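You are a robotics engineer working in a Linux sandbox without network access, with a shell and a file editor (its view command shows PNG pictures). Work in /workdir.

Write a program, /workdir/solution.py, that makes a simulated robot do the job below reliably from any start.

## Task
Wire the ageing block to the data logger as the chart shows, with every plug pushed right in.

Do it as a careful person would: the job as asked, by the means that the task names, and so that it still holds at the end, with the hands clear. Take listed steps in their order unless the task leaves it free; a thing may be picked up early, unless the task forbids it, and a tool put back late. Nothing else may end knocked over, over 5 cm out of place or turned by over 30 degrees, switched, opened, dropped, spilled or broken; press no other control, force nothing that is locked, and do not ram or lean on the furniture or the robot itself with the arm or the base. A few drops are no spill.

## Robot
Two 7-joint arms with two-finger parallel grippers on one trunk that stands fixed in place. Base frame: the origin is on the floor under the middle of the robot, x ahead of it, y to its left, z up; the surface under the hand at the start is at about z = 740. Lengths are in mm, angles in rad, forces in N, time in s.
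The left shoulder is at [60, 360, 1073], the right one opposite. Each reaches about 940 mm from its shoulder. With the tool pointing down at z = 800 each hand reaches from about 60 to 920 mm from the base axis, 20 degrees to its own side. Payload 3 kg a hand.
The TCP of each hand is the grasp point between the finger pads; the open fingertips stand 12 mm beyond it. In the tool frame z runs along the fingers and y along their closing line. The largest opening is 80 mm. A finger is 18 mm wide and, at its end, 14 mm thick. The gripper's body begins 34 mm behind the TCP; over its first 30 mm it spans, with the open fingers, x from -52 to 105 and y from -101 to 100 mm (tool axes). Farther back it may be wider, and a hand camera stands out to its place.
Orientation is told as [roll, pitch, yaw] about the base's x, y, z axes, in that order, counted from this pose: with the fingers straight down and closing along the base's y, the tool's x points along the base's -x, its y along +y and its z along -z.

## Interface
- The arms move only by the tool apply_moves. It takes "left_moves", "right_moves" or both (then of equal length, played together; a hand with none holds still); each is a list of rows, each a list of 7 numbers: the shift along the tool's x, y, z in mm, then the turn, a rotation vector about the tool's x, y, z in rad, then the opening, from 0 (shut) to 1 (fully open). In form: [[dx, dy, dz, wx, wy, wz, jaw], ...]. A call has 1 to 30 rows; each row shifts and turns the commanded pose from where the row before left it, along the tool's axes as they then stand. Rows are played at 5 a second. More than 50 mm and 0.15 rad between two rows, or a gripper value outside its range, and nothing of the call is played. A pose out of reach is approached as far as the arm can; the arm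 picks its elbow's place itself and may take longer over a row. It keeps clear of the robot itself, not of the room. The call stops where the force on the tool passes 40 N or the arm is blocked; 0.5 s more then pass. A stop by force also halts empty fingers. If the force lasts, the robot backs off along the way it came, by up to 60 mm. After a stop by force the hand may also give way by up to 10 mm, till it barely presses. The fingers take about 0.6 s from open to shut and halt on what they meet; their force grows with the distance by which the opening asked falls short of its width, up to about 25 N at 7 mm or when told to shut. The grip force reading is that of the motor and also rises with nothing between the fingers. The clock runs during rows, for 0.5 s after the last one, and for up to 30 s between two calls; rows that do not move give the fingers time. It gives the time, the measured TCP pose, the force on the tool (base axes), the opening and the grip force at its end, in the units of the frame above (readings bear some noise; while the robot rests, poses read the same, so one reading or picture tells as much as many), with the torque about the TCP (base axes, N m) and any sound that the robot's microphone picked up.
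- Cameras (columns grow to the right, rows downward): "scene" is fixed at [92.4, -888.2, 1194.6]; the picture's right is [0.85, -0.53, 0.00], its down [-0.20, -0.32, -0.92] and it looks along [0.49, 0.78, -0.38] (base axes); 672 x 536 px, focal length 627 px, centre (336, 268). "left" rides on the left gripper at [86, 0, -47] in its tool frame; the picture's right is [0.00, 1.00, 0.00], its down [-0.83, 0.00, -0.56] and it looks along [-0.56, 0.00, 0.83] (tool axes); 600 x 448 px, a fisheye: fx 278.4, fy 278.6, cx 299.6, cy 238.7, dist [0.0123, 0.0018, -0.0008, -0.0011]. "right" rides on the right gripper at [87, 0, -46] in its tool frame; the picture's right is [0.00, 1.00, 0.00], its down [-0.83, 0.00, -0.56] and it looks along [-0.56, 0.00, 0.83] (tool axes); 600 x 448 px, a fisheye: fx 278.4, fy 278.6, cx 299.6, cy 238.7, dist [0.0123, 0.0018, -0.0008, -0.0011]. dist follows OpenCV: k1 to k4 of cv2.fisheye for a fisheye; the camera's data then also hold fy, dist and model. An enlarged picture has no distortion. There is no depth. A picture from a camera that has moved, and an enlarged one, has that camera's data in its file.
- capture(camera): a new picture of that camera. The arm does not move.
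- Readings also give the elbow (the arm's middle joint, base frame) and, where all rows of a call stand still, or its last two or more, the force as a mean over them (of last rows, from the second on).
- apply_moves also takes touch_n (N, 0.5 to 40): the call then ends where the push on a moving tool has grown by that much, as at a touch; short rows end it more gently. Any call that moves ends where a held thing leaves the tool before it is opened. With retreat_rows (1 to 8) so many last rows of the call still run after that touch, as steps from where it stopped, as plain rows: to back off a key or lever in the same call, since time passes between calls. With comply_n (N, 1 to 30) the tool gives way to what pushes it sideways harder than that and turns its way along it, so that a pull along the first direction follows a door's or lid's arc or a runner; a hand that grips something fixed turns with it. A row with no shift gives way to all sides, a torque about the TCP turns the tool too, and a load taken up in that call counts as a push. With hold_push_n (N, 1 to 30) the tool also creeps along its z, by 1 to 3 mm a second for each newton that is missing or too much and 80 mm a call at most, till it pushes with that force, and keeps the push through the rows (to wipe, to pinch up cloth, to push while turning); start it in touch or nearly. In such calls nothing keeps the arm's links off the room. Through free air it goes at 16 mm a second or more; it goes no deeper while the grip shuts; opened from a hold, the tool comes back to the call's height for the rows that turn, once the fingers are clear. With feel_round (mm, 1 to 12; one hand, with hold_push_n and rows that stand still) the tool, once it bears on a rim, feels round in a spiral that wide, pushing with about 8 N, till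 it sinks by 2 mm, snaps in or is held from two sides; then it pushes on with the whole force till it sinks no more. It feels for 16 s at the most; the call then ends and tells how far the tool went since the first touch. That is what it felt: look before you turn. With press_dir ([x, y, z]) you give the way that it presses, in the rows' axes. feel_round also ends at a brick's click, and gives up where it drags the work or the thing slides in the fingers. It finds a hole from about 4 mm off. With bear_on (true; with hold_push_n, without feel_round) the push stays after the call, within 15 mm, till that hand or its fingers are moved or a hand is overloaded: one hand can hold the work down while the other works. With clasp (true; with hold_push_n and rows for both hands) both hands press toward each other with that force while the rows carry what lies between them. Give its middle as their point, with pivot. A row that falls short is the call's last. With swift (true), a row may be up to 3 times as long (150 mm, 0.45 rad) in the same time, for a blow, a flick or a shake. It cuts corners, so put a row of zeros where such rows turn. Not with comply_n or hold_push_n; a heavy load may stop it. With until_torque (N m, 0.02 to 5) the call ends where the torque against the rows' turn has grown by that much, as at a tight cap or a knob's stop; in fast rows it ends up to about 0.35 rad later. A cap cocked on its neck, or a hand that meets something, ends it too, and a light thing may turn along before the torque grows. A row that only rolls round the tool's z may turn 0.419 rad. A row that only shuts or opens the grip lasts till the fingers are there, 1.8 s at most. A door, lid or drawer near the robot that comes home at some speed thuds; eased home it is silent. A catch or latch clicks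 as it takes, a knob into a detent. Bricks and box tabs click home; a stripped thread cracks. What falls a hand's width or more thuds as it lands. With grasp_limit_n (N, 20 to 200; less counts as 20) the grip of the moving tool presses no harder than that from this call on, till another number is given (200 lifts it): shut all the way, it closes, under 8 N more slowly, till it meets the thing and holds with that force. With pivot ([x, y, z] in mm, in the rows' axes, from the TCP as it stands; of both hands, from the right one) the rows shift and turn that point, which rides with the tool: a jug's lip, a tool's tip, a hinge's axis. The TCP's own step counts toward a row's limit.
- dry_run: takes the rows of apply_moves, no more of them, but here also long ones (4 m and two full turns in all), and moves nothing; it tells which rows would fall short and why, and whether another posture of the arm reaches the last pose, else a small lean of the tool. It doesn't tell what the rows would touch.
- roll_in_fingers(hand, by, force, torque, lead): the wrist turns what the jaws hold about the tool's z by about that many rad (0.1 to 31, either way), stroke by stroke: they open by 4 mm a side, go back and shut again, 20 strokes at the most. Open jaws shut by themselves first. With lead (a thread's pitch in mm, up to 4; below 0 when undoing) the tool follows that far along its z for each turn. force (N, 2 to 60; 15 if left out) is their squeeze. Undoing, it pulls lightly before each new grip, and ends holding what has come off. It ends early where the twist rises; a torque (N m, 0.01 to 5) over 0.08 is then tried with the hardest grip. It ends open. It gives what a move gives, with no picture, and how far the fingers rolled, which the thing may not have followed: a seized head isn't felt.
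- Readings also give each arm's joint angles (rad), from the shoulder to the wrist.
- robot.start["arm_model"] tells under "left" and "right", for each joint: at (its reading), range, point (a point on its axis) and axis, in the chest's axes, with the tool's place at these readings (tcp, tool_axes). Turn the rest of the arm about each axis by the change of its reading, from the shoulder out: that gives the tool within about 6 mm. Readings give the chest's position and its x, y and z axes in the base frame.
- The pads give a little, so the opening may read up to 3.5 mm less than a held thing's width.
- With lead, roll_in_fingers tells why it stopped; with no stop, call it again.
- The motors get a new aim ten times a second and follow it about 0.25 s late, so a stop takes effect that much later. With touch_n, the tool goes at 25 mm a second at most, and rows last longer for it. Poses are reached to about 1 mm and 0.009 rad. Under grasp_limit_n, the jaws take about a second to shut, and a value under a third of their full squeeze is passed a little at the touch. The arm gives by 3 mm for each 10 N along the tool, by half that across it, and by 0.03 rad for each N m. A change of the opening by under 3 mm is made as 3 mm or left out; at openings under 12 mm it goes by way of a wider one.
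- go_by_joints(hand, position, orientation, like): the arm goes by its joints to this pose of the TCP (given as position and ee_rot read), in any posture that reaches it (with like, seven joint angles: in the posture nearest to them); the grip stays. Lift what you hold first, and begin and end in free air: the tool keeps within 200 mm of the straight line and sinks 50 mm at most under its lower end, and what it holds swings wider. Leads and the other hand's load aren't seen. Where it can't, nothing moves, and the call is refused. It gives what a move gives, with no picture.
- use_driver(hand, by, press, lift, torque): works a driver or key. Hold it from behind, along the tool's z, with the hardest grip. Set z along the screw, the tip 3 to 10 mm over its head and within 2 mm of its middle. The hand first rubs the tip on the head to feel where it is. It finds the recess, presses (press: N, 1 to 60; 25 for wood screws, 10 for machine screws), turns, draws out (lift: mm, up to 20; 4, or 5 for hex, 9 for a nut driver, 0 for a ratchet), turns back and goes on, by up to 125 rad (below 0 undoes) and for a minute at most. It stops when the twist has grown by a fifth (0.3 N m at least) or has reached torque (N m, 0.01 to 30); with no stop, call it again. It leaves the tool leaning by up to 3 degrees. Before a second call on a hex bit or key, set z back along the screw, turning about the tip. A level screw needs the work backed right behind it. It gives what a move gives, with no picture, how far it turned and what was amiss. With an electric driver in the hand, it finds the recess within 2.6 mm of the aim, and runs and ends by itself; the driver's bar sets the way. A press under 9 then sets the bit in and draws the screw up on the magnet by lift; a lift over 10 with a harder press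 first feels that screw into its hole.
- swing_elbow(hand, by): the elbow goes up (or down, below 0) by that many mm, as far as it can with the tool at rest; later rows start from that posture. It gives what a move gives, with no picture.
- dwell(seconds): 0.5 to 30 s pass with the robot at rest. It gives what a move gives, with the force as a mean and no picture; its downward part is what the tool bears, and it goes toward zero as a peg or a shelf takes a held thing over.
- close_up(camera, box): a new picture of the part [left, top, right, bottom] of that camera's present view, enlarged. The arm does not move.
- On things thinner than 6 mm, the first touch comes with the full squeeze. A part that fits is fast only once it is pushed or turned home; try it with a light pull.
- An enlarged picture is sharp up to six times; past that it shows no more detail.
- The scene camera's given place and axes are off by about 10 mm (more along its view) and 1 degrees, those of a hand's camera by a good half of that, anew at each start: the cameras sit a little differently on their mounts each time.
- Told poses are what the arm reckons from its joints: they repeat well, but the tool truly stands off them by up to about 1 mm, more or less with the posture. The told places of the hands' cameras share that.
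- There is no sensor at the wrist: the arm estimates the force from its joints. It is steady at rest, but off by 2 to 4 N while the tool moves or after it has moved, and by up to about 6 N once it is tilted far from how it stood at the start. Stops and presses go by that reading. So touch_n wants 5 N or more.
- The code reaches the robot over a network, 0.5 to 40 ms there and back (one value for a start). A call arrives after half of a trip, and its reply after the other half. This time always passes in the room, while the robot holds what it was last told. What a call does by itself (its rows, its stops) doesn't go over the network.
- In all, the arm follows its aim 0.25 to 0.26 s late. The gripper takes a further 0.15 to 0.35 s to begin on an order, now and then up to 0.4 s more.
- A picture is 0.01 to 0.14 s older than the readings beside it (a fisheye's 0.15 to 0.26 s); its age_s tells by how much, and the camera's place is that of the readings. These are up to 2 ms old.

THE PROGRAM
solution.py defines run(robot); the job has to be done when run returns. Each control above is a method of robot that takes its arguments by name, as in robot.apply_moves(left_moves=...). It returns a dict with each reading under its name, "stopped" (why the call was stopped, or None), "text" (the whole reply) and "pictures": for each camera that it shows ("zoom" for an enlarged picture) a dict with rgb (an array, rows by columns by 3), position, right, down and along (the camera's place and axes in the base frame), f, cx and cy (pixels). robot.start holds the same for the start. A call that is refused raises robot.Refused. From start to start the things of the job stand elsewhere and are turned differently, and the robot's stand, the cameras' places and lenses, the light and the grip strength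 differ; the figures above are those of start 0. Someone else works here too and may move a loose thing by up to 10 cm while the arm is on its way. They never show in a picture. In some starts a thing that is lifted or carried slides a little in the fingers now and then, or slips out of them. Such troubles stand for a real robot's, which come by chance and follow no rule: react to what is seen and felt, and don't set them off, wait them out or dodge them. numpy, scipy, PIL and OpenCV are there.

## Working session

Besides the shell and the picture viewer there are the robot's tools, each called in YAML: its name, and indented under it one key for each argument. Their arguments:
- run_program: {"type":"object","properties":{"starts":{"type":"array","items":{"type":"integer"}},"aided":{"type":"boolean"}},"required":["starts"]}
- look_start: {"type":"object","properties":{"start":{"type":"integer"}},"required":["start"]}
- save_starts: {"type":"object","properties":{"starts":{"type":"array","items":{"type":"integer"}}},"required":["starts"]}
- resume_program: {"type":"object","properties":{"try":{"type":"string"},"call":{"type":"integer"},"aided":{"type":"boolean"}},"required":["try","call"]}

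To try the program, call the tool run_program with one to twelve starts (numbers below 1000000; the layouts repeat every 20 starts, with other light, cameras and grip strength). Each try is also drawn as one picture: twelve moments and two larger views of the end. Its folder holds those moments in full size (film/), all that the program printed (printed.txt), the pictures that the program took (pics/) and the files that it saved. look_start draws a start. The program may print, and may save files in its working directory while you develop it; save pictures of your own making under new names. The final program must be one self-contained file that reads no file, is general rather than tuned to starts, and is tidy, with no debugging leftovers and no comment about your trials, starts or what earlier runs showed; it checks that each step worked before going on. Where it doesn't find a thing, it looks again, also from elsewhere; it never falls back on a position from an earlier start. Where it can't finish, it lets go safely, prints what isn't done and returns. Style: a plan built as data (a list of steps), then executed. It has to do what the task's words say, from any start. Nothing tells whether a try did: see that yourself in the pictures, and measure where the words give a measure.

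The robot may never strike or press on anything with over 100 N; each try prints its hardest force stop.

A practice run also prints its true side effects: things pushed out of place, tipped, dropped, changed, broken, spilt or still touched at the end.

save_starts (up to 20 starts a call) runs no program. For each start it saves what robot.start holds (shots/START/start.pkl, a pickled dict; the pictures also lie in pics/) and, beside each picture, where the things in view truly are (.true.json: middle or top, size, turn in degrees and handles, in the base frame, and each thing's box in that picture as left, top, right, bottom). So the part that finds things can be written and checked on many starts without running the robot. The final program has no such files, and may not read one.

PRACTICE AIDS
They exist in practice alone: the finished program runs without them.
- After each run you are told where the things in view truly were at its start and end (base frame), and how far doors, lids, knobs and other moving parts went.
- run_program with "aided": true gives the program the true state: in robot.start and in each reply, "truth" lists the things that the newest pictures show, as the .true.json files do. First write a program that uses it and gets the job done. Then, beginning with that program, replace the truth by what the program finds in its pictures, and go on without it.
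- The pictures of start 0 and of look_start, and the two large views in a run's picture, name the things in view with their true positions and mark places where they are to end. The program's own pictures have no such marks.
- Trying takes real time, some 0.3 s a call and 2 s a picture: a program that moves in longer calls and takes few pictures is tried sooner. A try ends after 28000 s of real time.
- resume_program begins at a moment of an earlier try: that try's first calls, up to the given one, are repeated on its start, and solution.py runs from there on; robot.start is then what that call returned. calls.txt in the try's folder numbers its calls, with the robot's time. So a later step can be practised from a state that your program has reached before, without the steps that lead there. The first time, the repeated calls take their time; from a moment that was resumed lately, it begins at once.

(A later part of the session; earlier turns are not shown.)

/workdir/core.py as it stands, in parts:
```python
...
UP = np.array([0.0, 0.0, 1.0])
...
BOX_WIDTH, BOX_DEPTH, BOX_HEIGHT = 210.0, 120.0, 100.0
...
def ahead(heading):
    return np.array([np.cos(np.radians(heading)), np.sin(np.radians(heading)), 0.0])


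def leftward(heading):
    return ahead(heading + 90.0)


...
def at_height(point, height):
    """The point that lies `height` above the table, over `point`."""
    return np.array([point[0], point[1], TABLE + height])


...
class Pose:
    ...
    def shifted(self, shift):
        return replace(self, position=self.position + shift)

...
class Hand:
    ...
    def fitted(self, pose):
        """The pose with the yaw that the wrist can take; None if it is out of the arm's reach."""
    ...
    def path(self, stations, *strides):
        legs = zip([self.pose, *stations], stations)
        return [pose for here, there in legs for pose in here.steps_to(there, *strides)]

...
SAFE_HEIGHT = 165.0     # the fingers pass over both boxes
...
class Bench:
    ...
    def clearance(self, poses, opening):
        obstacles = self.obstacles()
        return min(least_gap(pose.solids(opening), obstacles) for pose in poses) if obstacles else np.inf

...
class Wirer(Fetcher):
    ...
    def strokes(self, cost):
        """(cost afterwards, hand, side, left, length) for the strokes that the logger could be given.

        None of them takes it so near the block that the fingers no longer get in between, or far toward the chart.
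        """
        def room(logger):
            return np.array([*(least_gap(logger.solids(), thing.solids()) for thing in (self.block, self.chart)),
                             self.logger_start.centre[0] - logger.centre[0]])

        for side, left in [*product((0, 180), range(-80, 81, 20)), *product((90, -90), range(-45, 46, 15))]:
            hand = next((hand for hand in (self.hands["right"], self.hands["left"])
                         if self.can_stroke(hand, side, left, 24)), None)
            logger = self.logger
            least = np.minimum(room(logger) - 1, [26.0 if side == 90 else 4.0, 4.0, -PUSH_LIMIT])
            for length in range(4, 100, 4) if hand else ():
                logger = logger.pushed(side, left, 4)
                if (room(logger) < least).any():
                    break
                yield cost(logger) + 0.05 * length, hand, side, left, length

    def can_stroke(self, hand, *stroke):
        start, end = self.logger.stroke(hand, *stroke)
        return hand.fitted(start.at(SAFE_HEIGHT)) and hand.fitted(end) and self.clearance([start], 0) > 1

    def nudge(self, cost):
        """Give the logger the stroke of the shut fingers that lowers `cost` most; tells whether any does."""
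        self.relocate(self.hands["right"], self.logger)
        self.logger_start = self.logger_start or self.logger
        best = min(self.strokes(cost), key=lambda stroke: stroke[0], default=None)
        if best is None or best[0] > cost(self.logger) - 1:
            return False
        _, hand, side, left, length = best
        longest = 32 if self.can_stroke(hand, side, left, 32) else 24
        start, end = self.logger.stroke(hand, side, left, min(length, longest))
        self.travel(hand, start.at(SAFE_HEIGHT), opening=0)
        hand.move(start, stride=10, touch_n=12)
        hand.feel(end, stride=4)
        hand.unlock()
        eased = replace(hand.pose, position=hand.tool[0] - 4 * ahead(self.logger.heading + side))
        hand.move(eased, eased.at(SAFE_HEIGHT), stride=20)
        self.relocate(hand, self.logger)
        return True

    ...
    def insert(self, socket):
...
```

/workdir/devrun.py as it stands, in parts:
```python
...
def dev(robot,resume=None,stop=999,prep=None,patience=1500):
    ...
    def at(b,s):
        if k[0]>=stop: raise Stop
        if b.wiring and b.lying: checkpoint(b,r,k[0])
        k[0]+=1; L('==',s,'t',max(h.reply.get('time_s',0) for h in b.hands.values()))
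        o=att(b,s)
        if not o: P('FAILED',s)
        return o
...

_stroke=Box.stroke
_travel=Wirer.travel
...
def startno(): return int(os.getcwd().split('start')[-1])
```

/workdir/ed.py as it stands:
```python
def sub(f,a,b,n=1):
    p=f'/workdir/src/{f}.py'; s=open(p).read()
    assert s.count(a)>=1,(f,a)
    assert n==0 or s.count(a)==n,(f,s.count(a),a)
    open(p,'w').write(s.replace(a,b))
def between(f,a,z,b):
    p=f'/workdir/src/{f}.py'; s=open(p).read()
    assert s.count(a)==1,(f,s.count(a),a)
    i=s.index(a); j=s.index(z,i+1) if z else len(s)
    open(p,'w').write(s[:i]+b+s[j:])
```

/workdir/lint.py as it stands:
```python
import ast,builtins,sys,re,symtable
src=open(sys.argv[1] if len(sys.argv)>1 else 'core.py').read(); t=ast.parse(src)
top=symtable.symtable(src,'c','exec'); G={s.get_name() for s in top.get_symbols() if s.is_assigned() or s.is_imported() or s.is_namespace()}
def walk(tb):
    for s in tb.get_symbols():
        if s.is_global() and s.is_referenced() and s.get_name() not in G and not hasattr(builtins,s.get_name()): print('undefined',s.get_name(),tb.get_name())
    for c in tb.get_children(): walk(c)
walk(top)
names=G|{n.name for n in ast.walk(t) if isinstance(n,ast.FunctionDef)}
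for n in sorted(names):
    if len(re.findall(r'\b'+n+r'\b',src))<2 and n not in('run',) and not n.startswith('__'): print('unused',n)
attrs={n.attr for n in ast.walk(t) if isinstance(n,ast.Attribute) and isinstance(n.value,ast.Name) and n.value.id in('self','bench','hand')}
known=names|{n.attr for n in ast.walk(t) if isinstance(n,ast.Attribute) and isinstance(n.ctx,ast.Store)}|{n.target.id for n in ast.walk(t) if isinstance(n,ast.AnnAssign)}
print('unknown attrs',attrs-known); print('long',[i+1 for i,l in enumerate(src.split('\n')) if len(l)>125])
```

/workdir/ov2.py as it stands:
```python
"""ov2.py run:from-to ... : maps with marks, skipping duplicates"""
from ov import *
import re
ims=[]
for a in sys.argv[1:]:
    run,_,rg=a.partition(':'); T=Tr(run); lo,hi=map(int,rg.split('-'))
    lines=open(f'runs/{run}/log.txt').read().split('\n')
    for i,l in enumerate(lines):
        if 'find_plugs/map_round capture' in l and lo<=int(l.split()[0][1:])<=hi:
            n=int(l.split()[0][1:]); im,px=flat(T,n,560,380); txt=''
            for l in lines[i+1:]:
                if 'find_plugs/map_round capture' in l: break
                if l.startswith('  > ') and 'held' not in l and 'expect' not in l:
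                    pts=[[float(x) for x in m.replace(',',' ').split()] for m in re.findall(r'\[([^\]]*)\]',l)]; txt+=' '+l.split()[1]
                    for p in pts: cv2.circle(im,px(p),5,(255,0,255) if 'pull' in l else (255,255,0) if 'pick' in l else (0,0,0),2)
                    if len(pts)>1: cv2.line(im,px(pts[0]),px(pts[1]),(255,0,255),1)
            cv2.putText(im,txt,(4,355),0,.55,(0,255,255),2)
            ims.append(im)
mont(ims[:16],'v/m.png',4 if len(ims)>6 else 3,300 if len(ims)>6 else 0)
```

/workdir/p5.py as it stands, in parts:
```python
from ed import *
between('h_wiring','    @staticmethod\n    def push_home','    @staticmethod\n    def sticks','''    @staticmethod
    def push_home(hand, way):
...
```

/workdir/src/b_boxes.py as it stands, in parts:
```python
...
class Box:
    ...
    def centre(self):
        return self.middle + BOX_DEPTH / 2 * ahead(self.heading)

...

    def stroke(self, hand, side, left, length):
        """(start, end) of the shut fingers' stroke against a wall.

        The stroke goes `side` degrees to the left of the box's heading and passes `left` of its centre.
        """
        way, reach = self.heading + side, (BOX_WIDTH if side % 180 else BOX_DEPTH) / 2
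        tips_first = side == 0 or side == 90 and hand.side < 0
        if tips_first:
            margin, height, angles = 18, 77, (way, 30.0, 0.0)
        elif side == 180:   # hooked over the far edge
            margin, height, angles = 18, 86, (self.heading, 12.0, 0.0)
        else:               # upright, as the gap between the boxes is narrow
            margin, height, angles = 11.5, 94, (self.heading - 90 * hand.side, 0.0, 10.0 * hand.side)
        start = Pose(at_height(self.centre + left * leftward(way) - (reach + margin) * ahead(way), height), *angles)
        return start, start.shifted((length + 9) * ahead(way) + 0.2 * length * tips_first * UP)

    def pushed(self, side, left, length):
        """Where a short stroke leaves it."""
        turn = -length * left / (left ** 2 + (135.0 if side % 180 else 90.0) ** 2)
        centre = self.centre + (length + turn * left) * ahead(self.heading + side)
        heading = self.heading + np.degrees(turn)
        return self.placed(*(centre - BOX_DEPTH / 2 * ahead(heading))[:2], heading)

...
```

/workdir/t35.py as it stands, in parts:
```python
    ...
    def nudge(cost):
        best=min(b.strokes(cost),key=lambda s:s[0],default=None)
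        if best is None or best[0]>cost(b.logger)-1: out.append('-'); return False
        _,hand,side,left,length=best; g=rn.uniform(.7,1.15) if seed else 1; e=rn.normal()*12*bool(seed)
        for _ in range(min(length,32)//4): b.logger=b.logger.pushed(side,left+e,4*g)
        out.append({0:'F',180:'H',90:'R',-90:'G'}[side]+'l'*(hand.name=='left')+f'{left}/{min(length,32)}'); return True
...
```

```bash
cd /workdir && python - <<'E'
from ed import *
between('b_boxes','    def stroke(self, hand, side, left, length):','    def pushed(self','''    def stroke_poses(self, hand, side, left, length):
        """(start, end) for the ways to give a wall a stroke of the shut fingers, the smoothest first.

        The stroke goes `side` degrees to the left of the box's heading and passes `left` of its centre.
        """
        way, reach = self.heading + side, (BOX_WIDTH if side % 180 else BOX_DEPTH) / 2
        tips_first = 18, 77, (way, 30.0, 0.0), 0.2
        hooked = 18, 86, (self.heading, 12.0, 0.0), 0.0
        edgewise = 11.5, 94, (self.heading - 90 * hand.side, 0.0, 10.0 * hand.side), 0.0
        styles = {0: [tips_first], 90: [tips_first, edgewise], 180: [hooked], -90: [edgewise]}
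        for margin, height, angles, climb in styles[side]:
            start = Pose(at_height(self.centre + left * leftward(way) - (reach + margin) * ahead(way), height), *angles)
            yield start, start.shifted((length + 9) * ahead(way) + climb * length * UP)

''')
between('h_wiring','    def can_stroke(self, hand, *stroke):','    def nudge(self','''    def stroke_for(self, hand, *stroke):
        """(start, end) of a stroke that this hand reaches and has room for; None if it can't make it."""
        for start, end in self.logger.stroke_poses(hand, *stroke):
            if hand.fitted(start.at(SAFE_HEIGHT)) and hand.fitted(end) and self.clearance([start], 0) > 1:
                return hand.fitted(start), replace(end, yaw=hand.fitted(start).yaw)
        return None

''')
sub('h_wiring','if self.can_stroke(hand, side, left, 24)), None)','if self.stroke_for(hand, side, left, 24)), None)')
sub('h_wiring','''        longest = 32 if self.can_stroke(hand, side, left, 32) else 24
        start, end = self.logger.stroke(hand, side, left, min(length, longest))
''','''        start, end = next(filter(None, (self.stroke_for(hand, side, left, min(length, most)) for most in (32, 24))))
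''')
E
sed -i 's/^_stroke=Box.stroke$//' devrun.py
python -c "import dv"; python lint.py; awk 'length>120{print FILENAME": "FNR": "$0}' src/*.py; grep -n "can_stroke\|\.stroke(" *.py | grep -v "^core\|^t[0-9]"; python t35.py
```

```text
unknown attrs set()
long []
src/d_leads.py: 222:             evidence, hidden = (self.at(layer, point - steps * ways[:, None]) @ weights for layer in (image, self.hidden))
p2.py:7:between('h_wiring','    def make_room(self, socket):','    def can_stroke(','''    def make_room(self, socket):
p2.py:44:                         if self.can_stroke(hand, side, left, 24)), None)multiprocessing.pool.RemoteTraceback: 
"""
Traceback (most recent call last):
  File "/workdir/t35.py", line 24, in job
    def job(a): return sim(a[0],['C42AD53EB1','C4D5B12A3E','C4D52A3EB1'][a[1]%3],a[1])
                       ~~~^^^^^^^^^^^^^^^^^^^^^^^^^^^^^^^^^^^^^^^^^^^^^^^^^^^^^^^^^^^^
  File "/workdir/t35.py", line 13, in sim
    try: b.make_room(s)
         ~~~~~~~~~~~^^^
  File "/workdir/core.py", line 1626, in make_room
    if self.elbow_room(self.logger, [socket])[0] > enough or not self.nudge(cost):
                                                                 ~~~~~~~~~~^^^^^^
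  File "/workdir/t35.py", line 6, in nudge
    best=min(b.strokes(cost),key=lambda s:s[0],default=None)
  File "/workdir/core.py", line 1653, in strokes
    hand = next((hand for hand in (self.hands["right"], self.hands["left"])
  File "/workdir/core.py", line 1654, in <genexpr>
    if self.stroke_for(hand, side, left, 24)), None)
       ~~~~~~~~~~~~~~~^^^^^^^^^^^^^^^^^^^^^^
  File "/workdir/core.py", line 1667, in stroke_for
    return hand.fitted(start), replace(end, yaw=hand.fitted(start).yaw)
                                                ^^^^^^^^^^^^^^^^^^^^^^
AttributeError: 'NoneType' object has no attribute 'yaw'
"""

The above exception was the direct cause of the following exception:

Traceback (most recent call last):
  File "/workdir/t35.py", line 27, in <module>
    with Pool(2) as P: O=P.map(job,J)
                         ~~~~~^^^^^^^
AttributeError: 'NoneType' object has no attribute 'yaw'
```

```bash
cd /workdir && python - <<'E'
from ed import *
sub('h_wiring','return hand.fitted(start), replace(end, yaw=hand.fitted(start).yaw)','return start, end')
sub('d_leads','''            evidence, hidden = (self.at(layer, point - steps * ways[:, None]) @ weights for layer in (image, self.hidden))
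''','''            probes = point - steps * ways[:, None]
            evidence, hidden = self.at(image, probes) @ weights, self.at(self.hidden, probes) @ weights
''')
E
python -c "import dv"; python lint.py; python t35.py
```

```text
unknown attrs set()
long []
15 8 G-45/32 F-60/32(D:35,-0) R45/24 G45/8 R45/8 G45/16 G15/32 G-45/20(E:76,-0) R-30/32 R-15/32 => 36
17 8 G-45/32 F40/32 F-20/12(D:40,-4) Gl-45/32 G-45/16(1:75,-5) H40/32 R-45/32 => 37
180 2.1166666666666667 fails 0
```

resume_program:
  try: "045_start117"
  call: 399

```text
start 117: the program ran to its end; ended at 751 s after 10 calls; force stops 0; side effects: none; picture: runs/046_start117/film.png
truly, at the start (base frame, mm): red lead middle [576.0, -195.0, 742.0]; red plug middle [717.0, -188.0, 746.0], turned -98.0 degrees; red plug middle [710.0, -238.0, 746.0], turned -98.0 degrees; yellow lead middle [765.0, 473.0, 742.0]; yellow plug middle [891.0, 527.0, 746.0], turned -71.0 degrees; yellow plug middle [908.0, 480.0, 746.0], turned -71.0 degrees; green lead middle [626.0, 179.0, 742.0]; green plug middle [609.0, 39.0, 746.0], turned 163.0 degrees; green plug middle [561.0, 54.0, 746.0], turned 163.0 degrees; blue lead middle [578.0, 342.0, 742.0]; blue plug middle [699.0, 416.0, 746.0], turned -69.0 degrees; blue plug middle [717.0, 370.0, 746.0], turned -69.0 degrees; black lead middle [613.0, -308.0, 742.0]; black plug middle [751.0, -339.0, 746.0], turned -113.0 degrees; black plug middle [731.0, -385.0, 746.0], turned -113.0 degrees; data logger middle [752.0, -28.0, 790.0], turned -98.0 degrees
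truly, at the end (base frame, mm): red lead middle [622.0, 141.0, 767.0]; red plug middle [688.0, -20.0, 785.0], turned -93.0 degrees; red plug middle [726.0, 286.0, 785.0], turned -88.0 degrees; yellow lead middle [608.0, 137.0, 778.0]; yellow plug middle [728.0, 246.0, 785.0], turned -87.0 degrees; yellow plug middle [690.0, 20.0, 785.0], turned -93.0 degrees; green lead middle [624.0, 59.0, 759.0]; green plug middle [683.0, -100.0, 785.0], turned -93.0 degrees; green plug middle [730.0, 206.0, 785.0], turned -87.0 degrees; blue lead middle [625.0, 16.0, 762.0]; blue plug middle [732.0, 166.0, 785.0], turned -87.0 degrees; blue plug middle [681.0, -140.0, 785.0], turned -93.0 degrees; black lead middle [598.0, 42.0, 761.0]; black plug middle [685.0, -60.0, 785.0], turned -94.0 degrees; black plug middle [733.0, 126.0, 785.0], turned -87.0 degrees; data logger middle [758.0, -64.0, 790.0], turned -93.0 degrees
10
```

```bash
cd /workdir && cat > solution.py <<'E'
import sys; sys.path.insert(0,'/workdir')
from devrun import *
def run(robot):
    k={104:7,105:9,109:9}[startno()]
    def prep(b):
        old=core.wiring_steps
        core.wiring_steps=lambda b:sorted(old(b),key=lambda s:s[1]!='red')
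    dev(robot,resume=(f'045_start{startno()}',k),stop=k+1,prep=prep)
E
```

```text
(no output)
```

resume_program:
  try: "045_start104"
  call: 124

```text
start 104: the program ran to its end; ended at 602 s after 206 calls; force stops 3, the hardest at 44 N; side effects: none; picture: runs/047_start104/film.png
truly, at the start (base frame, mm): red lead middle [654.0, -289.0, 742.0]; red plug middle [798.0, -296.0, 746.0], turned -110.0 degrees; red plug middle [781.0, -343.0, 746.0], turned -110.0 degrees; yellow lead middle [601.0, 388.0, 742.0]; yellow plug middle [731.0, 442.0, 746.0], turned -78.0 degrees; yellow plug middle [742.0, 393.0, 746.0], turned -78.0 degrees; green lead middle [567.0, -2.0, 742.0]; green plug middle [555.0, -146.0, 746.0], turned 155.0 degrees; green plug middle [510.0, -125.0, 746.0], turned 155.0 degrees; blue lead middle [457.0, 242.0, 742.0]; blue plug middle [576.0, 318.0, 746.0], turned -67.0 degrees; blue plug middle [595.0, 272.0, 746.0], turned -67.0 degrees; black lead middle [523.0, -399.0, 742.0]; black plug middle [663.0, -413.0, 746.0], turned -106.0 degrees; black plug middle [650.0, -461.0, 746.0], turned -106.0 degrees; ageing block middle [657.0, 105.0, 800.0], turned -80.0 degrees
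truly, at the end (base frame, mm): red lead middle [506.0, 89.0, 763.0]; red plug middle [448.0, -34.0, 746.0], turned 140.0 degrees; red plug middle [592.0, -12.0, 785.0], turned -143.0 degrees; yellow lead middle [601.0, 388.0, 742.0]; yellow plug middle [731.0, 442.0, 746.0], turned -78.0 degrees; yellow plug middle [742.0, 393.0, 746.0], turned -78.0 degrees; green lead middle [391.0, 138.0, 749.0]; green plug middle [558.0, 124.0, 785.0], turned -95.0 degrees; green plug middle [460.0, 53.0, 746.0], turned -96.0 degrees; blue lead middle [457.0, 242.0, 742.0]; blue plug middle [576.0, 318.0, 746.0], turned -67.0 degrees; blue plug middle [595.0, 272.0, 746.0], turned -67.0 degrees; black lead middle [523.0, -399.0, 742.0]; black plug middle [663.0, -413.0, 746.0], turned -106.0 degrees; black plug middle [650.0, -461.0, 746.0], turned -106.0 degrees
3
```

resume_program:
  try: "045_start105"
  call: 188

```text
start 105: the program ran to its end; ended at 709 s after 192 calls; force stops 6, the hardest at 54 N; side effects: logger was pushed out of place; ageing was pushed out of place; picture: runs/048_start105/film.png
truly, at the start (base frame, mm): red lead middle [621.0, -279.0, 742.0]; red plug middle [762.0, -275.0, 746.0], turned -98.0 degrees; red plug middle [755.0, -324.0, 746.0], turned -98.0 degrees; yellow lead middle [482.0, 355.0, 744.0]; yellow plug middle [583.0, 451.0, 746.0], turned -55.0 degrees; yellow plug middle [613.0, 411.0, 746.0], turned -55.0 degrees; green lead middle [554.0, -36.0, 742.0]; green plug middle [492.0, -163.0, 746.0], turned 144.0 degrees; green plug middle [452.0, -133.0, 746.0], turned 144.0 degrees; blue lead middle [441.0, 358.0, 743.0]; blue plug middle [573.0, 312.0, 747.0], turned -119.0 degrees; blue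 plug middle [552.0, 270.0, 746.0], turned -121.0 degrees; black lead middle [486.0, -324.0, 742.0]; black plug middle [627.0, -321.0, 746.0], turned -99.0 degrees; black plug middle [619.0, -371.0, 746.0], turned -99.0 degrees; data logger middle [670.0, -93.0, 790.0], turned -95.0 degrees
truly, at the end (base frame, mm): red lead middle [547.0, 361.0, 834.0]; red plug middle [699.0, 373.0, 751.0], turned 163.0 degrees; yellow plug middle [573.0, 480.0, 746.0], turned -50.0 degrees; yellow plug middle [610.0, 416.0, 747.0], turned -59.0 degrees; green lead middle [426.0, 395.0, 757.0]; blue lead middle [462.0, 374.0, 844.0]; black lead middle [486.0, -324.0, 742.0]; black plug middle [627.0, -321.0, 746.0], turned -99.0 degrees; black plug middle [619.0, -371.0, 746.0], turned -99.0 degrees; ageing block middle [505.0, 360.0, 804.0], turned -144.0 degrees; data logger middle [422.0, 163.0, 788.0], turned 170.0 degrees
5
```

resume_program:
  try: "045_start109"
  call: 177

```text
start 109: the program ran to its end; ended at 1014 s after 407 calls; force stops 3, the hardest at 42 N; side effects: none; picture: runs/049_start109/film.png
truly, at the start (base frame, mm): red lead middle [663.0, -335.0, 742.0]; red plug middle [804.0, -323.0, 746.0], turned -96.0 degrees; red plug middle [799.0, -373.0, 746.0], turned -96.0 degrees; yellow lead middle [565.0, 365.0, 742.0]; yellow plug middle [692.0, 426.0, 746.0], turned -74.0 degrees; yellow plug middle [705.0, 378.0, 746.0], turned -75.0 degrees; green lead middle [588.0, 28.0, 742.0]; green plug middle [618.0, -110.0, 746.0], turned -178.0 degrees; green plug middle [568.0, -111.0, 746.0], turned -178.0 degrees; blue lead middle [463.0, 257.0, 741.0]; blue plug middle [591.0, 317.0, 746.0], turned -75.0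 degrees; blue plug middle [604.0, 268.0, 746.0], turned -75.0 degrees; black lead middle [457.0, -395.0, 741.0]; black plug middle [597.0, -375.0, 746.0], turned -92.0 degrees; black plug middle [595.0, -425.0, 746.0], turned -92.0 degrees; data logger middle [736.0, -138.0, 790.0], turned -89.0 degrees
truly, at the end (base frame, mm): red lead middle [583.0, -113.0, 748.0]; red plug middle [680.0, -234.0, 746.0], turned -135.0 degrees; red plug middle [692.0, -96.0, 785.0], turned -90.0 degrees; yellow lead middle [565.0, 365.0, 742.0]; yellow plug middle [692.0, 426.0, 746.0], turned -74.0 degrees; yellow plug middle [705.0, 378.0, 746.0], turned -75.0 degrees; green lead middle [590.0, -50.0, 759.0]; green plug middle [690.0, -175.0, 785.0], turned -94.0 degrees; green plug middle [678.0, 87.0, 785.0], turned -83.0 degrees; blue lead middle [592.0, -91.0, 758.0]; blue plug middle [690.0, -216.0, 785.0], turned -90.0 degrees; blue plug middle [683.0, 47.0, 785.0], turned -83.0 degrees; black lead middle [457.0, -395.0, 741.0]; black plug middle [597.0, -375.0, 746.0], turned -92.0 degrees; black plug middle [595.0, -425.0, 746.0], turned -92.0 degrees; data logger middle [766.0, -137.0, 790.0], turned -91.0 degrees
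5
```

```bash
cd /workdir; ./sm2 047; ./sm2 048; ./sm2 049
```

```text
start104  7:redA=uuupFFr!A.r!A.uFFr!A.r!A.upFFr!A.r!A.# | 24C strayed 13 real 645
      A the data logger was not found
start105  9:redA=uuuuuu!A.rFFrFFFFFFrFFr!B.p!C.r!B.r!B.# | 245CD strayed 8 real 1023
      A no  plug could be brought within reach
      B the data logger was not found
      C the fingers met something above the  plug
start109  9:redA=uuuuuu!A.ruuuuuu!A.ruuuuuu!A.r# | 245CD strayed 29 real 1546
      A no  plug could be brought within reach
```

```bash
cd /workdir && grep -v "dry\|capture" runs/048_start105/log.txt | sed 's/stopped in row/STOP/; s/(.*hand): the force on the tool passed its limit//' | cut -c1-150 | sed -n '1,34p;88,112p'; python ov2.py 048_start105:188-310
```

```text
T0 08:38:54
== checkpoint 9 call 188
== ('connect', 'red', 'A') t 360.1
#190 find_plugs/map_round r 13 [770.6, -274.1, 974.7] [0, 15, 0] F [-0.4, 2.0, 0.2] w 79.9  
#193 draw_out/map_round r 8 [560.5, -216.1, 973.3] [0, 15, 0] F [1.8, 0.2, 1.2] w 79.9  
  > pull left (array([548.6, -89.5, 755.5]), -21, 20) (array([548.6, -89.5, 766. ]), -21, 20) (array([ 348. , -179.9,  766. ]), -21, 20)
#195 manages/park r 9 [370.2, -470.9, 1019.9] [0, 0, 0] F [1.9, 0.8, -0.3] w 79.9  
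#197 pull/reach_down l 16 [550.2, -89.0, 839.5] [0, -19, -21] F [1.7, 0.5, -1.1] w 16.6  
#198 pull/reach_down l 6 [549.4, -90.1, 775.6] [0, -20, -21] F [1.4, 0.1, -1.0] w 16.6  
#199 pull/reach_down l 5 [549.3, -89.6, 758.4] [0, -20, -21] F [1.7, -0.8, 0.3] w 16.6 STOP 5 (left hand): the force on the tool changed by as much as
#200 pull/set_opening l 5 [549.2, -90.1, 758.4] [0, -20, -21] F [1.5, -2.0, 0.9] w 0.0  
#201 pull/lay_down l 2 [548.1, -89.6, 781.5] [0, -20, -21] F [1.3, 0.8, -1.7] w 0.0  
#202 pull/lay_down l 5 [549.9, -90.5, 758.1] [0, -20, -20] F [1.1, -0.6, 1.3] w 0.0  
#203 lay_down/set_opening l 5 [550.2, -90.8, 758.4] [0, -20, -20] F [0.9, -0.1, -2.0] w 25.9  
#204 pull/lay_down l 3 [549.8, -89.5, 806.1] [0, -20, -20] F [2.0, 1.0, -1.1] w 25.9  
#205 pull/lay_down l 4 [549.3, -89.9, 836.1] [0, -20, -21] F [0.0, -2.3, -1.9] w 79.6  
#206 manages/park l 16 [370.6, 469.7, 1019.9] [0, 0, 0] F [1.8, 0.8, -3.0] w 79.6  
#208 find_plugs/map_round r 11 [507.0, -168.5, 973.4] [0, 15, 0] F [-0.2, 0.4, -0.6] w 79.9  
#211 draw_out/map_round r 4 [562.0, -217.8, 973.7] [0, 15, 0] F [0.9, 3.0, 1.2] w 79.9  
  > pull left (array([540.1, -71.2, 755.5]), -34, 20) (array([540.1, -71.2, 766. ]), -34, 20) (array([350.1, -75.4, 766. ]), -34, 20)
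#213 manages/park r 9 [369.8, -470.3, 1019.7] [0, 0, 0] F [0.0, -0.6, 0.6] w 79.9  
#215 pull/reach_down l 15 [540.6, -70.8, 840.3] [0, -20, -34] F [0.1, 0.2, -2.9] w 15.8  
#216 pull/reach_down l 6 [540.6, -70.8, 776.0] [0, -20, -34] F [0.8, 0.1, 0.3] w 15.8  
#217 pull/reach_down l 5 [541.8, -70.2, 765.7] [1, -20, -34] F [4.5, 2.1, 2.0] w 15.8 STOP 5 (left hand): the force on the tool changed by as much as 
#218 pull/set_opening l 5 [540.9, -70.3, 765.2] [0, -20, -34] F [4.4, 1.7, 2.5] w 0.0  
#219 pull/lay_down l 2 [540.8, -70.8, 781.4] [0, -20, -34] F [2.5, 1.4, -3.5] w 0.0  
#220 pull/lay_down l 5 [541.2, -71.1, 759.7] [0, -20, -34] F [2.0, 0.4, 1.2] w 0.0 STOP 5 (left hand): the force on the tool changed by as much as was
#221 lay_down/set_opening l 5 [541.1, -70.8, 759.8] [0, -20, -34] F [1.6, 1.0, -0.1] w 25.9  
#222 pull/lay_down l 3 [540.5, -70.5, 808.9] [0, -20, -34] F [1.0, 1.2, -2.5] w 25.9  
#223 pull/lay_down l 4 [540.6, -70.0, 839.1] [0, -20, -34] F [3.0, -1.0, -0.6] w 79.9  
#224 manages/park l 15 [368.6, 470.3, 1017.4] [0, 0, 0] F [0.7, -1.5, -2.7] w 79.9  
#226 find_plugs/map_round r 12 [523.4, -130.9, 973.0] [0, 15, 0] F [-0.6, -0.4, -1.1] w 79.9  
#229 draw_out/map_round r 5 [554.9, -216.8, 973.3] [0, 15, 0] F [1.2, 0.5, 0.9] w 79.9  
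  > pull left (array([ 550.2, -100.5,  755.5]), -20, 20) (array([ 550.2, -100.5,  766. ]), -20, 20) (array([360.9, -83.8, 766. ]), -20, 20)
#297 pull/lay_down l 4 [440.0, 52.8, 834.3] [0, 0, -48] F [21.0, -1.7, -10.6] w 31.7  
!! connect red A: no red plug could be brought within reach
  > recover
#298 works/recover l 5 [438.2, 53.9, 899.1] [-1, 0, -48] F [20.5, 0.7, -22.5] w 32.8  
#299 recover/park l 11 [414.1, 181.1, 927.6] [-2, -1, -34] F [8.1, 3.2, -19.5] w 33.1 STOP 5  at 46 N (the readings are from after the stop); the comm
!! recover: the left arm did not get home: STOP 5  at 46 N (the readings are from after the stop); the commanded pose is now the measured one
  > recover
#300 works/recover l 1 [415.5, 180.2, 922.0] [-3, -1, -35] F [7.9, 0.1, -19.3] w 33.1  
#301 recover/park l 8 [402.4, 253.0, 946.1] [-2, -2, -25] F [4.9, 4.5, -18.9] w 33.1 STOP 4  at 48 N (the readings are from after the stop); the comma
!! recover: the left arm did not get home: STOP 4  at 48 N (the readings are from after the stop); the commanded pose is now the measured one
#302 withdraw/park l 6 [394.2, 303.0, 954.6] [-2, -2, -19] F [4.7, 1.1, -15.2] w 33.1 STOP 3  at 54 N (the readings are from after the stop); the comm
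!! withdraw: the left arm did not get home: STOP 3  at 54 N (the readings are from after the stop); the commanded pose is now the measured one
#303 manages/park l 5 [386.6, 344.6, 963.2] [-2, -2, -14] F [3.7, 2.6, -9.6] w 33.1 STOP 3  at 53 N (the readings are from after the stop); the comman
!! connect red A: the left arm did not get home: STOP 3  at 53 N (the readings are from after the stop); the commanded pose is now the measured one
  > recover
#304 works/recover l 1 [386.9, 343.2, 958.1] [-3, -2, -15] F [5.0, -0.9, -16.4] w 33.1  
#305 recover/park l 4 [379.5, 381.3, 979.2] [-1, -2, -9] F [-0.3, -1.2, -2.5] w 33.5 STOP 3  at 46 N (the readings are from after the stop); the comma
!! recover: the left arm did not get home: STOP 3  at 46 N (the readings are from after the stop); the commanded pose is now the measured one
  > recover
#306 works/recover l 1 [381.1, 380.6, 979.1] [-1, -2, -9] F [-0.2, -0.4, -2.6] w 33.5  
#307 recover/park l 3 [370.7, 465.7, 1014.6] [1, 0, 0] F [2.8, -11.5, -13.3] w 33.5  
#308 works/recover r 1 [370.0, -471.2, 1019.8] [0, 0, 0] F [-0.2, -1.0, 0.6] w 79.9  
#309 recover/relocate r 13 [501.4, -84.9, 889.9] [0, -28, -4] F [-2.0, 2.0, 0.1] w 79.9  
#311 relocate/find_boxes r 6 [420.2, -0.6, 950.2] [0, -32, 0] F [-1.2, 0.7, 1.0] w 79.9  
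#313 relocate/find_boxes r 5 [379.9, 79.6, 989.7] [0, -32, 0] F [-2.4, 2.8, -0.9] w 79.9  
```

View /workdir/v/m.png

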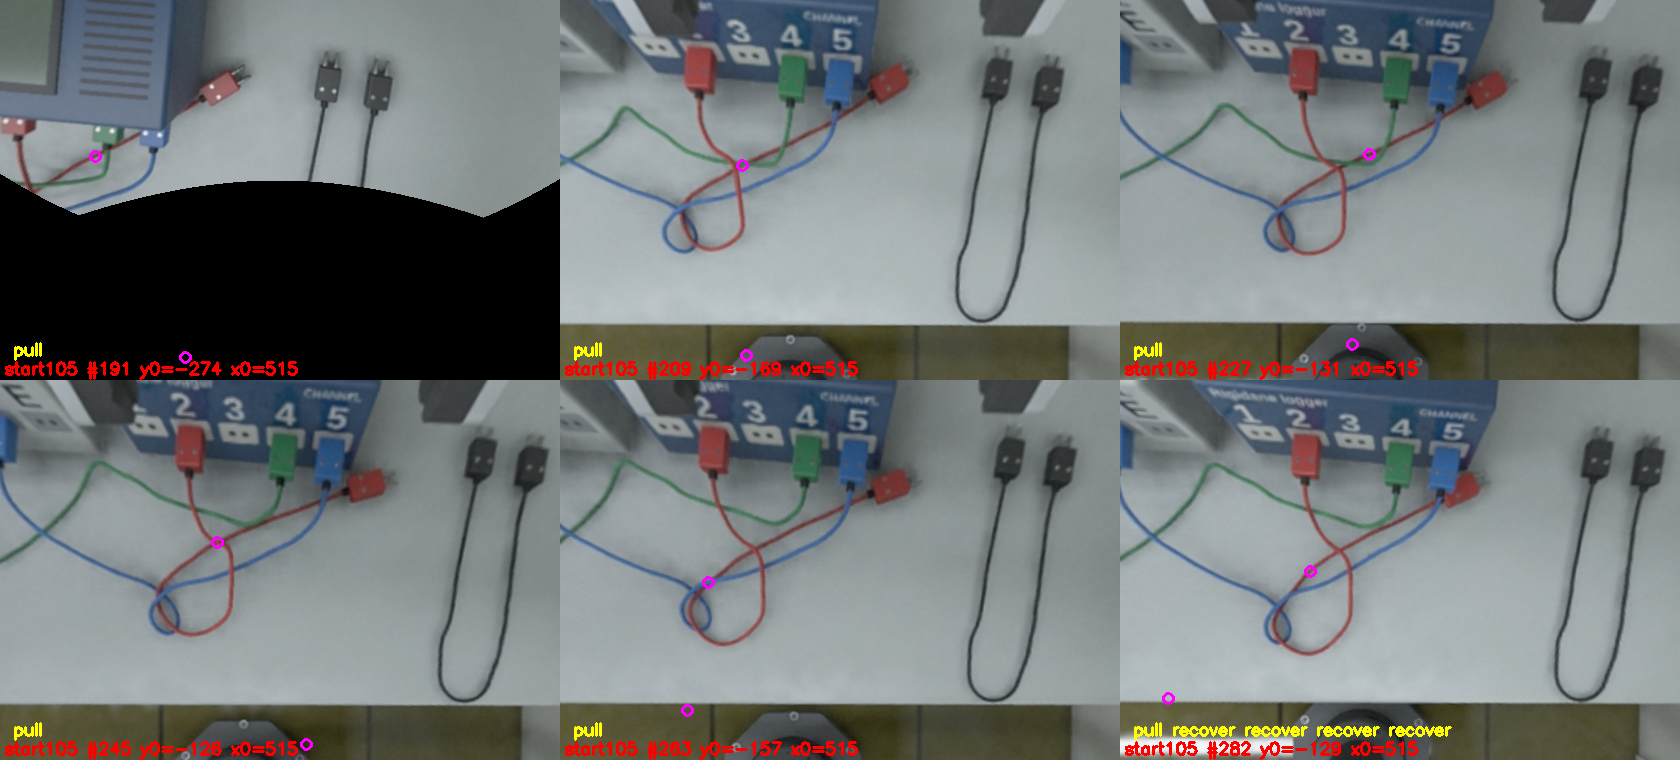

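```bash
cd /workdir && f(){ grep -v "dry\|capture\|map_round\|/park" $1 | sed 's/stopped in row/STOP/; s/(.*hand): the force on the tool passed its limit//; s/(.* hand): the force on the tool changed.*/touch/; s/array//g' | cut -c1-130; }; f runs/048_start105/log.txt | sed -n '24,66p' | grep -v "lay_down l [2-5] .*w \(0.0\|25\|26\|79\|80\)"; echo; f runs/047_start104/log.txt | grep -v "lay_down . [2-5] .*w \(0.0\|25\|26\|79\|80\)" | sed -n 3,42p
```

```text
  > pull left (([ 550.2, -100.5,  755.5]), -20, 20) (([ 550.2, -100.5,  766. ]), -20, 20) (([360.9, -83.8, 766. ]), -20, 20)
#233 pull/reach_down l 16 [549.8, -100.3, 840.0] [0, -20, -20] F [1.1, 0.3, -0.9] w 15.8  
#234 pull/reach_down l 6 [550.3, -100.7, 775.1] [0, -20, -20] F [0.2, 0.1, -0.5] w 15.8  
#235 pull/reach_down l 4 [551.3, -100.1, 760.5] [0, -20, -20] F [0.6, 1.0, 0.7] w 15.8 STOP 4 touch
#236 pull/set_opening l 5 [550.6, -100.2, 760.1] [0, -20, -20] F [0.8, -0.4, -1.7] w 0.0  
#239 lay_down/set_opening l 5 [551.0, -101.5, 758.3] [0, -20, -20] F [0.2, -2.3, -0.5] w 25.9  
  > pull left (([542.3, -63.4, 755.5]), -41, 20) (([542.3, -63.4, 766. ]), -41, 20) (([ 341. , -152.2,  766. ]), -41, 20)
#251 pull/reach_down l 15 [542.0, -62.0, 838.9] [0, -20, -41] F [1.4, -0.6, -2.8] w 15.8  
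#252 pull/reach_down l 6 [542.2, -63.5, 774.3] [0, -20, -41] F [0.0, 0.1, -1.0] w 15.8  
#253 pull/reach_down l 4 [543.0, -63.3, 762.2] [0, -20, -41] F [1.8, -0.6, 2.8] w 15.5 STOP 4 touch
#254 pull/set_opening l 5 [542.3, -62.7, 761.1] [0, -20, -41] F [2.2, -0.2, -0.6] w 0.0  
#257 lay_down/set_opening l 5 [541.1, -64.5, 760.2] [0, -20, -42] F [0.7, -1.1, 0.5] w 25.2  
  > pull left (([502.7, -26. , 753.5]), -40, 0) (([502.7, -26. , 766. ]), -40, 0) (([374.4,  -4.5, 766. ]), -40, 0)
#269 pull/reach_down l 14 [503.1, -24.2, 837.6] [0, 0, -39] F [-0.1, 0.9, -1.8] w 16.2  
#270 pull/reach_down l 6 [501.6, -25.9, 772.7] [0, 0, -39] F [1.1, 0.1, -2.5] w 16.2  
#271 pull/reach_down l 4 [502.8, -27.0, 755.9] [0, 0, -39] F [-1.1, -0.4, -0.7] w 16.2 STOP 4 touch
#272 pull/set_opening l 5 [502.9, -26.8, 756.1] [0, 0, -39] F [-0.9, -2.2, -0.8] w 2.9  
#273 draw_out/pull l 10 [484.8, -24.4, 767.5] [0, 0, -39] F [4.3, -4.5, -0.1] w 2.9 STOP 3 touch
#274 pull/lay_down l 1 [484.5, -22.8, 780.4] [0, 0, -39] F [4.1, -3.7, -1.0] w 2.5  
#275 pull/lay_down l 5 [485.4, -25.3, 757.8] [0, 0, -40] F [5.2, -5.2, 0.5] w 1.8  
#276 lay_down/set_opening l 5 [486.6, -26.9, 759.4] [0, -1, -39] F [2.0, -0.3, -1.7] w 25.9  
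  > pull left (([513.4, -39.6, 753.5]), -48, 0) (([513.4, -39.6, 766. ]), -48, 0) (([386.5, 101.8, 766. ]), -48, 0)
#288 pull/reach_down l 14 [512.5, -39.3, 837.8] [0, 0, -48] F [-1.0, 0.9, 0.1] w 16.2  
#289 pull/reach_down l 6 [512.7, -39.9, 773.1] [0, 0, -48] F [-0.7, 0.9, -0.6] w 16.2  
#290 pull/reach_down l 4 [514.1, -40.1, 756.1] [0, 0, -48] F [2.6, -0.5, 0.0] w 16.2 STOP 4 touch
#291 pull/set_opening l 5 [513.8, -40.1, 756.1] [0, 0, -48] F [1.9, -2.6, 1.9] w 2.9  
#292 draw_out/pull l 14 [434.5, 51.2, 765.7] [0, 0, -48] F [6.5, -2.8, -0.9] w 2.9 STOP 10 touch
#293 pull/lay_down l 2 [433.6, 51.1, 781.4] [0, 0, -48] F [7.2, -2.9, -2.4] w 2.9  
#294 pull/lay_down l 5 [434.7, 51.0, 757.3] [0, 0, -48] F [6.8, -0.5, 0.9] w 2.9  
#295 lay_down/set_opening l 5 [438.9, 51.4, 759.2] [0, 0, -48] F [8.4, -1.4, 0.7] w 23.4  
#296 pull/lay_down l 3 [437.8, 51.7, 806.1] [0, 0, -48] F [16.1, -3.6, -3.9] w 23.4  
#297 pull/lay_down l 4 [440.0, 52.8, 834.3] [0, 0, -48] F [21.0, -1.7, -10.6] w 31.7  
!! connect red A: no red plug could be brought within reach

== ('connect', 'red', 'A') t 231.1
  > pull left (([ 555.5, -168.2,  755.5]), 2, 20) (([ 555.5, -168.2,  766. ]), 2, 20) (([373.4,   3. , 766. ]), 2, 20)
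#132 unwind/change_posture go_by_joints [370.3, -470.7, 1020.5] [-2.265, 1.358, 2.087, 2.707, -1.014, 1.58, 0.503]
#134 pull/reach_down l 18 [554.6, -169.3, 841.6] [0, -20, 2] F [0.8, -1.1, 2.5] w 16.0  
#135 pull/reach_down l 6 [556.5, -169.4, 781.2] [0, -20, 2] F [1.0, 0.0, 10.8] w 16.0  
#136 pull/reach_down l 5 [554.6, -168.7, 757.9] [0, -20, 2] F [2.9, -1.2, 3.3] w 16.0 STOP 5 touch
#137 pull/set_opening l 5 [555.2, -168.1, 758.0] [0, -20, 2] F [2.2, -1.6, 3.2] w 0.0  
#140 lay_down/set_opening l 5 [554.8, -168.8, 758.6] [0, -20, 2] F [1.0, -2.4, 1.1] w 25.9  
  > pull left (([ 493.7, -135.2,  753.5]), -2, 0) (([ 493.7, -135.2,  766. ]), -2, 0) (([ 453.7, -133.5,  766. ]), -2, 0)
#160 pull/reach_down l 17 [494.4, -136.1, 841.2] [0, 0, -2] F [1.0, 1.5, 1.4] w 15.7  
#161 pull/reach_down l 6 [494.8, -135.1, 774.3] [0, 0, -2] F [2.9, -1.4, 2.3] w 15.7  
#162 pull/reach_down l 5 [494.6, -135.8, 759.0] [0, 0, -2] F [2.4, -0.5, 5.2] w 15.7 STOP 5 touch
#163 pull/set_opening l 5 [494.8, -135.6, 759.4] [0, 0, -2] F [3.5, -1.8, 5.1] w 0.0  
#166 lay_down/set_opening l 5 [494.5, -134.8, 757.1] [0, 0, -2] F [3.5, -0.3, 5.0] w 25.9  
  > pull left (([ 541.8, -163.6,  755.5]), -16, 20) (([ 541.8, -163.6,  766. ]), -16, 20) (([ 390.5, -215.5,  766. ]), -16, 20)
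#178 pull/reach_down l 18 [541.4, -162.9, 838.7] [0, -20, -16] F [1.3, -0.7, 1.7] w 16.6  
#179 pull/reach_down l 6 [541.6, -162.7, 774.0] [0, -20, -16] F [1.6, -1.6, 3.1] w 16.6  
#180 pull/reach_down l 4 [542.3, -163.1, 755.5] [0, -20, -16] F [1.8, -2.1, 1.4] w 16.6  
#181 pull/set_opening l 5 [542.3, -163.2, 755.8] [0, -20, -16] F [1.7, -2.0, 1.8] w 1.6  
#182 draw_out/pull l 12 [435.1, -198.6, 765.2] [0, -20, -16] F [2.6, 1.5, 0.7] w 1.6 STOP 10 touch
#183 pull/lay_down l 2 [436.0, -199.0, 781.8] [0, -20, -16] F [4.8, -1.8, -0.9] w 1.6  
#184 pull/lay_down l 5 [434.8, -199.3, 757.7] [0, -20, -16] F [5.0, 0.3, 0.7] w 1.6  
#185 lay_down/set_opening l 5 [433.8, -199.5, 756.8] [0, -20, -16] F [2.4, -0.7, 0.5] w 25.6  
  > pick ('right', 180.0, 20.0) (([441.6, -57.5, 746.5]), -116, '')
#198 relay/pick r 14 [437.9, -63.8, 841.1] [0, -20, 65] F [0.6, 1.1, 1.5] w 29.4  
#200 relay/pick r 4 [438.3, -63.6, 812.7] [0, -20, 64] F [0.2, 2.3, 1.8] w 29.4 STOP 4  at 40 N (the readings are from after the s
!! connect red A: the right arm stopped: STOP 4  at 40 N (the readings are from after the stop); the commanded pose is now the mea
  > recover
#201 works/recover l 1 [368.3, 469.1, 1020.2] [0, 0, 0] F [-0.1, -2.4, -0.2] w 79.7  
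#202 works/recover r 7 [437.4, -64.1, 904.7] [0, -20, 64] F [1.2, -0.2, -1.1] w 29.4  
#204 recover/relocate r 12 [503.0, -138.7, 889.2] [0, -28, 1] F [0.2, 0.8, 1.7] w 29.4  
#206 relocate/find_boxes r 7 [420.7, 0.4, 949.9] [0, -32, 0] F [1.0, 0.0, 0.4] w 29.4  
#208 relocate/find_boxes r 5 [380.1, 80.1, 990.3] [0, -32, 0] F [0.8, 1.5, -0.5] w 29.4  
#210 relocate/find_boxes r 8 [380.5, -120.2, 989.9] [0, -32, 0] F [1.8, 2.5, -0.2] w 29.4  
#212 relocate/find_boxes r 7 [501.0, 0.3, 1010.0] [0, -32, 0] F [1.6, -1.0, -1.9] w 29.4  
#214 relocate/find_boxes r 8 [498.8, -200.5, 960.9] [0, -32, 0] F [0.9, 1.8, 0.0] w 29.4  
!! recover: the data logger was not found
  > recover
#216 works/recover l 1 [368.4, 468.8, 1020.2] [0, 0, 0] F [1.9, -1.2, 1.6] w 79.7  
#217 works/recover r 1 [498.8, -200.3, 960.9] [0, -32, 0] F [0.9, 1.8, 0.0] w 29.4  
```

```bash
cd /workdir && f(){ sed 's/stopped in row/STOP/; s/(.*hand): the force on the tool passed its limit//; s/(.* hand): the force on the tool changed.*/touch/; s/array//g' $1| grep -v "dry" | cut -c1-130; }; f runs/047_start104/log.txt | grep -A12 "^#185 " ; f runs/047_start104/log.txt | grep -A6 "^#140 "; f runs/047_start104/log.txt | grep -A4 "^#166 "; python ov2.py 047_start104:124-200; ls runs/047_start104/film | head -20; f runs/049_start109/log.txt | grep "set_opening . 5\|draw_out/pull\|reach_down . [45] " | grep -v lay_down | awk '{print $2,$7,$13,$14,$15,$16,$17,$18,$19}' | paste - - | head -24
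```

```text
#185 lay_down/set_opening l 5 [433.8, -199.5, 756.8] [0, -20, -16] F [2.4, -0.7, 0.5] w 25.6  
#186 pull/lay_down l 3 [434.9, -198.8, 806.4] [0, -20, -16] F [2.2, -0.5, 0.5] w 25.6  
#187 pull/lay_down l 4 [433.5, -199.1, 837.2] [0, -20, -16] F [1.0, -0.6, 1.6] w 79.7  
#188 manages/park l 18 [368.9, 469.7, 1019.8] [0, 0, 0] F [0.4, -1.9, 2.3] w 79.7  ['heard: pop']
#190 find_plugs/map_round r 11 [594.8, -239.6, 974.0] [0, 15, 0] F [1.7, 0.4, 0.2] w 80.0  
#191 find_plugs/map_round capture right
#193 relay/map_round r 9 [489.0, -21.3, 973.2] [0, 15, 0] F [1.5, 2.5, 0.4] w 80.0  
#194 relay/map_round capture right
#196 manages/park r 12 [372.5, -469.7, 1020.1] [0, 0, 0] F [-0.8, 0.5, 1.5] w 80.0  
  > pick ('right', 180.0, 20.0) (([441.6, -57.5, 746.5]), -116, '')
#198 relay/pick r 14 [437.9, -63.8, 841.1] [0, -20, 65] F [0.6, 1.1, 1.5] w 29.4  
#199 relay/pick capture right
#200 relay/pick r 4 [438.3, -63.6, 812.7] [0, -20, 64] F [0.2, 2.3, 1.8] w 29.4 STOP 4  at 40 N (the readings are from after the s
#140 lay_down/set_opening l 5 [554.8, -168.8, 758.6] [0, -20, 2] F [1.0, -2.4, 1.1] w 25.9  
#141 pull/lay_down l 3 [554.5, -167.8, 808.1] [0, -20, 2] F [0.9, -1.1, 0.8] w 25.9  
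#142 pull/lay_down l 4 [554.5, -168.6, 838.2] [0, -20, 2] F [1.1, 1.1, 0.0] w 79.4  
#143 manages/park l 18 [370.8, 471.0, 1018.0] [0, 0, 0] F [-0.1, -2.9, 0.7] w 79.4  
#145 find_plugs/map_round r 12 [520.0, -118.1, 972.6] [0, 15, 0] F [1.1, 0.8, 0.4] w 80.0  
#146 find_plugs/map_round capture right
#147 manages/park r 10 [369.9, -469.5, 1019.6] [0, 0, 0] F [2.3, 2.8, 1.1] w 80.0  
#166 lay_down/set_opening l 5 [494.5, -134.8, 757.1] [0, 0, -2] F [3.5, -0.3, 5.0] w 25.9  
#167 pull/lay_down l 3 [493.9, -135.0, 807.0] [0, 0, -2] F [0.6, -0.9, -0.7] w 25.9  
#168 pull/lay_down l 4 [494.4, -135.3, 836.1] [0, 0, -2] F [0.5, -1.2, 1.5] w 80.0  
#169 manages/park l 17 [369.2, 469.6, 1017.6] [-1, 0, 0] F [2.3, -1.9, 2.4] w 80.0  
#171 find_plugs/map_round r 12 [681.7, -267.2, 972.2] [0, 15, 0] F [0.3, -1.1, 2.3] w 80.0  
00_0s.png
01_32s.png
02_60s.png
03_93s.png
04_117s.png
05_150s.png
06_186s.png
07_231s.png
08_291s.png
09_388s.png
10_488s.png
11_602s.png
pull/reach_down 758.6] 0.7, 4.0] w 15.8 STOP 4 touch	pull/set_opening 758.2] -0.1, 4.5] w 0.0   
pull/reach_down 758.2] 0.0, 3.5] w 16.2   	pull/set_opening 758.2] -1.0, 3.5] w 0.0   
pull/reach_down 760.5] -0.7, 3.4] w 16.2 STOP 5 touch	pull/set_opening 761.1] -0.2, 2.8] w 0.0   
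pull/reach_down 762.2] 1.6, 3.3] w 15.8 STOP 4 touch	pull/set_opening 761.9] 2.4, 3.3] w 2.6   
draw_out/pull 769.1] 0.8, 3.4] w 2.4 STOP 3 touch	pull/reach_down 754.8] 1.9, 0.4] w 15.8   
pull/set_opening 755.0] 1.8, 0.9] w 3.5   	draw_out/pull 768.5] -0.1, 1.3] w 3.5 STOP 3 touch
pull/reach_down 783.4] 0.3, 5.0] w 15.7 STOP 3 touch	pull/set_opening 782.8] 4.4, 6.4] w 0.0   
pull/reach_down 758.4] -0.3, 7.1] w 15.7   	pull/set_opening 758.1] 1.1, 6.3] w 2.2   
draw_out/pull 767.5] 1.4, 2.5] w 2.2 STOP 3 touch	pull/set_opening 788.2] -4.0, 5.6] w 0.0   
pull/reach_down 758.0] 0.4, 3.5] w 16.3   	pull/set_opening 758.1] 1.5, 4.5] w 0.0   
pull/reach_down 757.7] -1.7, 6.1] w 16.3   	pull/set_opening 757.8] 0.1, 6.5] w 2.6   
draw_out/pull 767.1] -1.0, 2.2] w 2.4 STOP 3 touch	pull/reach_down 758.2] 0.2, 1.1] w 15.8 STOP 5 touch
pull/set_opening 758.1] 0.0, 2.2] w 0.0   	pull/reach_down 758.8] 3.2, 7.2] w 16.0   
pull/set_opening 758.7] 0.5, 6.9] w 0.0   	pull/reach_down 757.8] 1.0, 4.8] w 16.3   
pull/set_opening 757.8] 2.2, 7.2] w 0.0   	pull/reach_down 757.9] 1.1, 3.9] w 15.8 STOP 4 touch
pull/set_opening 758.0] 0.7, 4.0] w 0.0   	pull/reach_down 756.4] 1.4, 2.2] w 15.5 STOP 4 touch
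pull/set_opening 756.0] 1.0, 1.7] w 0.0   	pull/reach_down 757.9] 0.1, 3.4] w 16.0   
pull/set_opening 757.7] 1.2, 5.4] w 0.0   	pull/reach_down 758.7] 2.4, 1.6] w 15.8 STOP 4 touch
pull/set_opening 758.4] 2.9, 1.5] w 2.2   	draw_out/pull 767.4] 0.9, 1.4] w 2.2 STOP 3 touch
pull/reach_down 758.2] 1.0, 8.8] w 16.2   	pull/set_opening 758.3] 0.2, 10.1] w 0.0   
```

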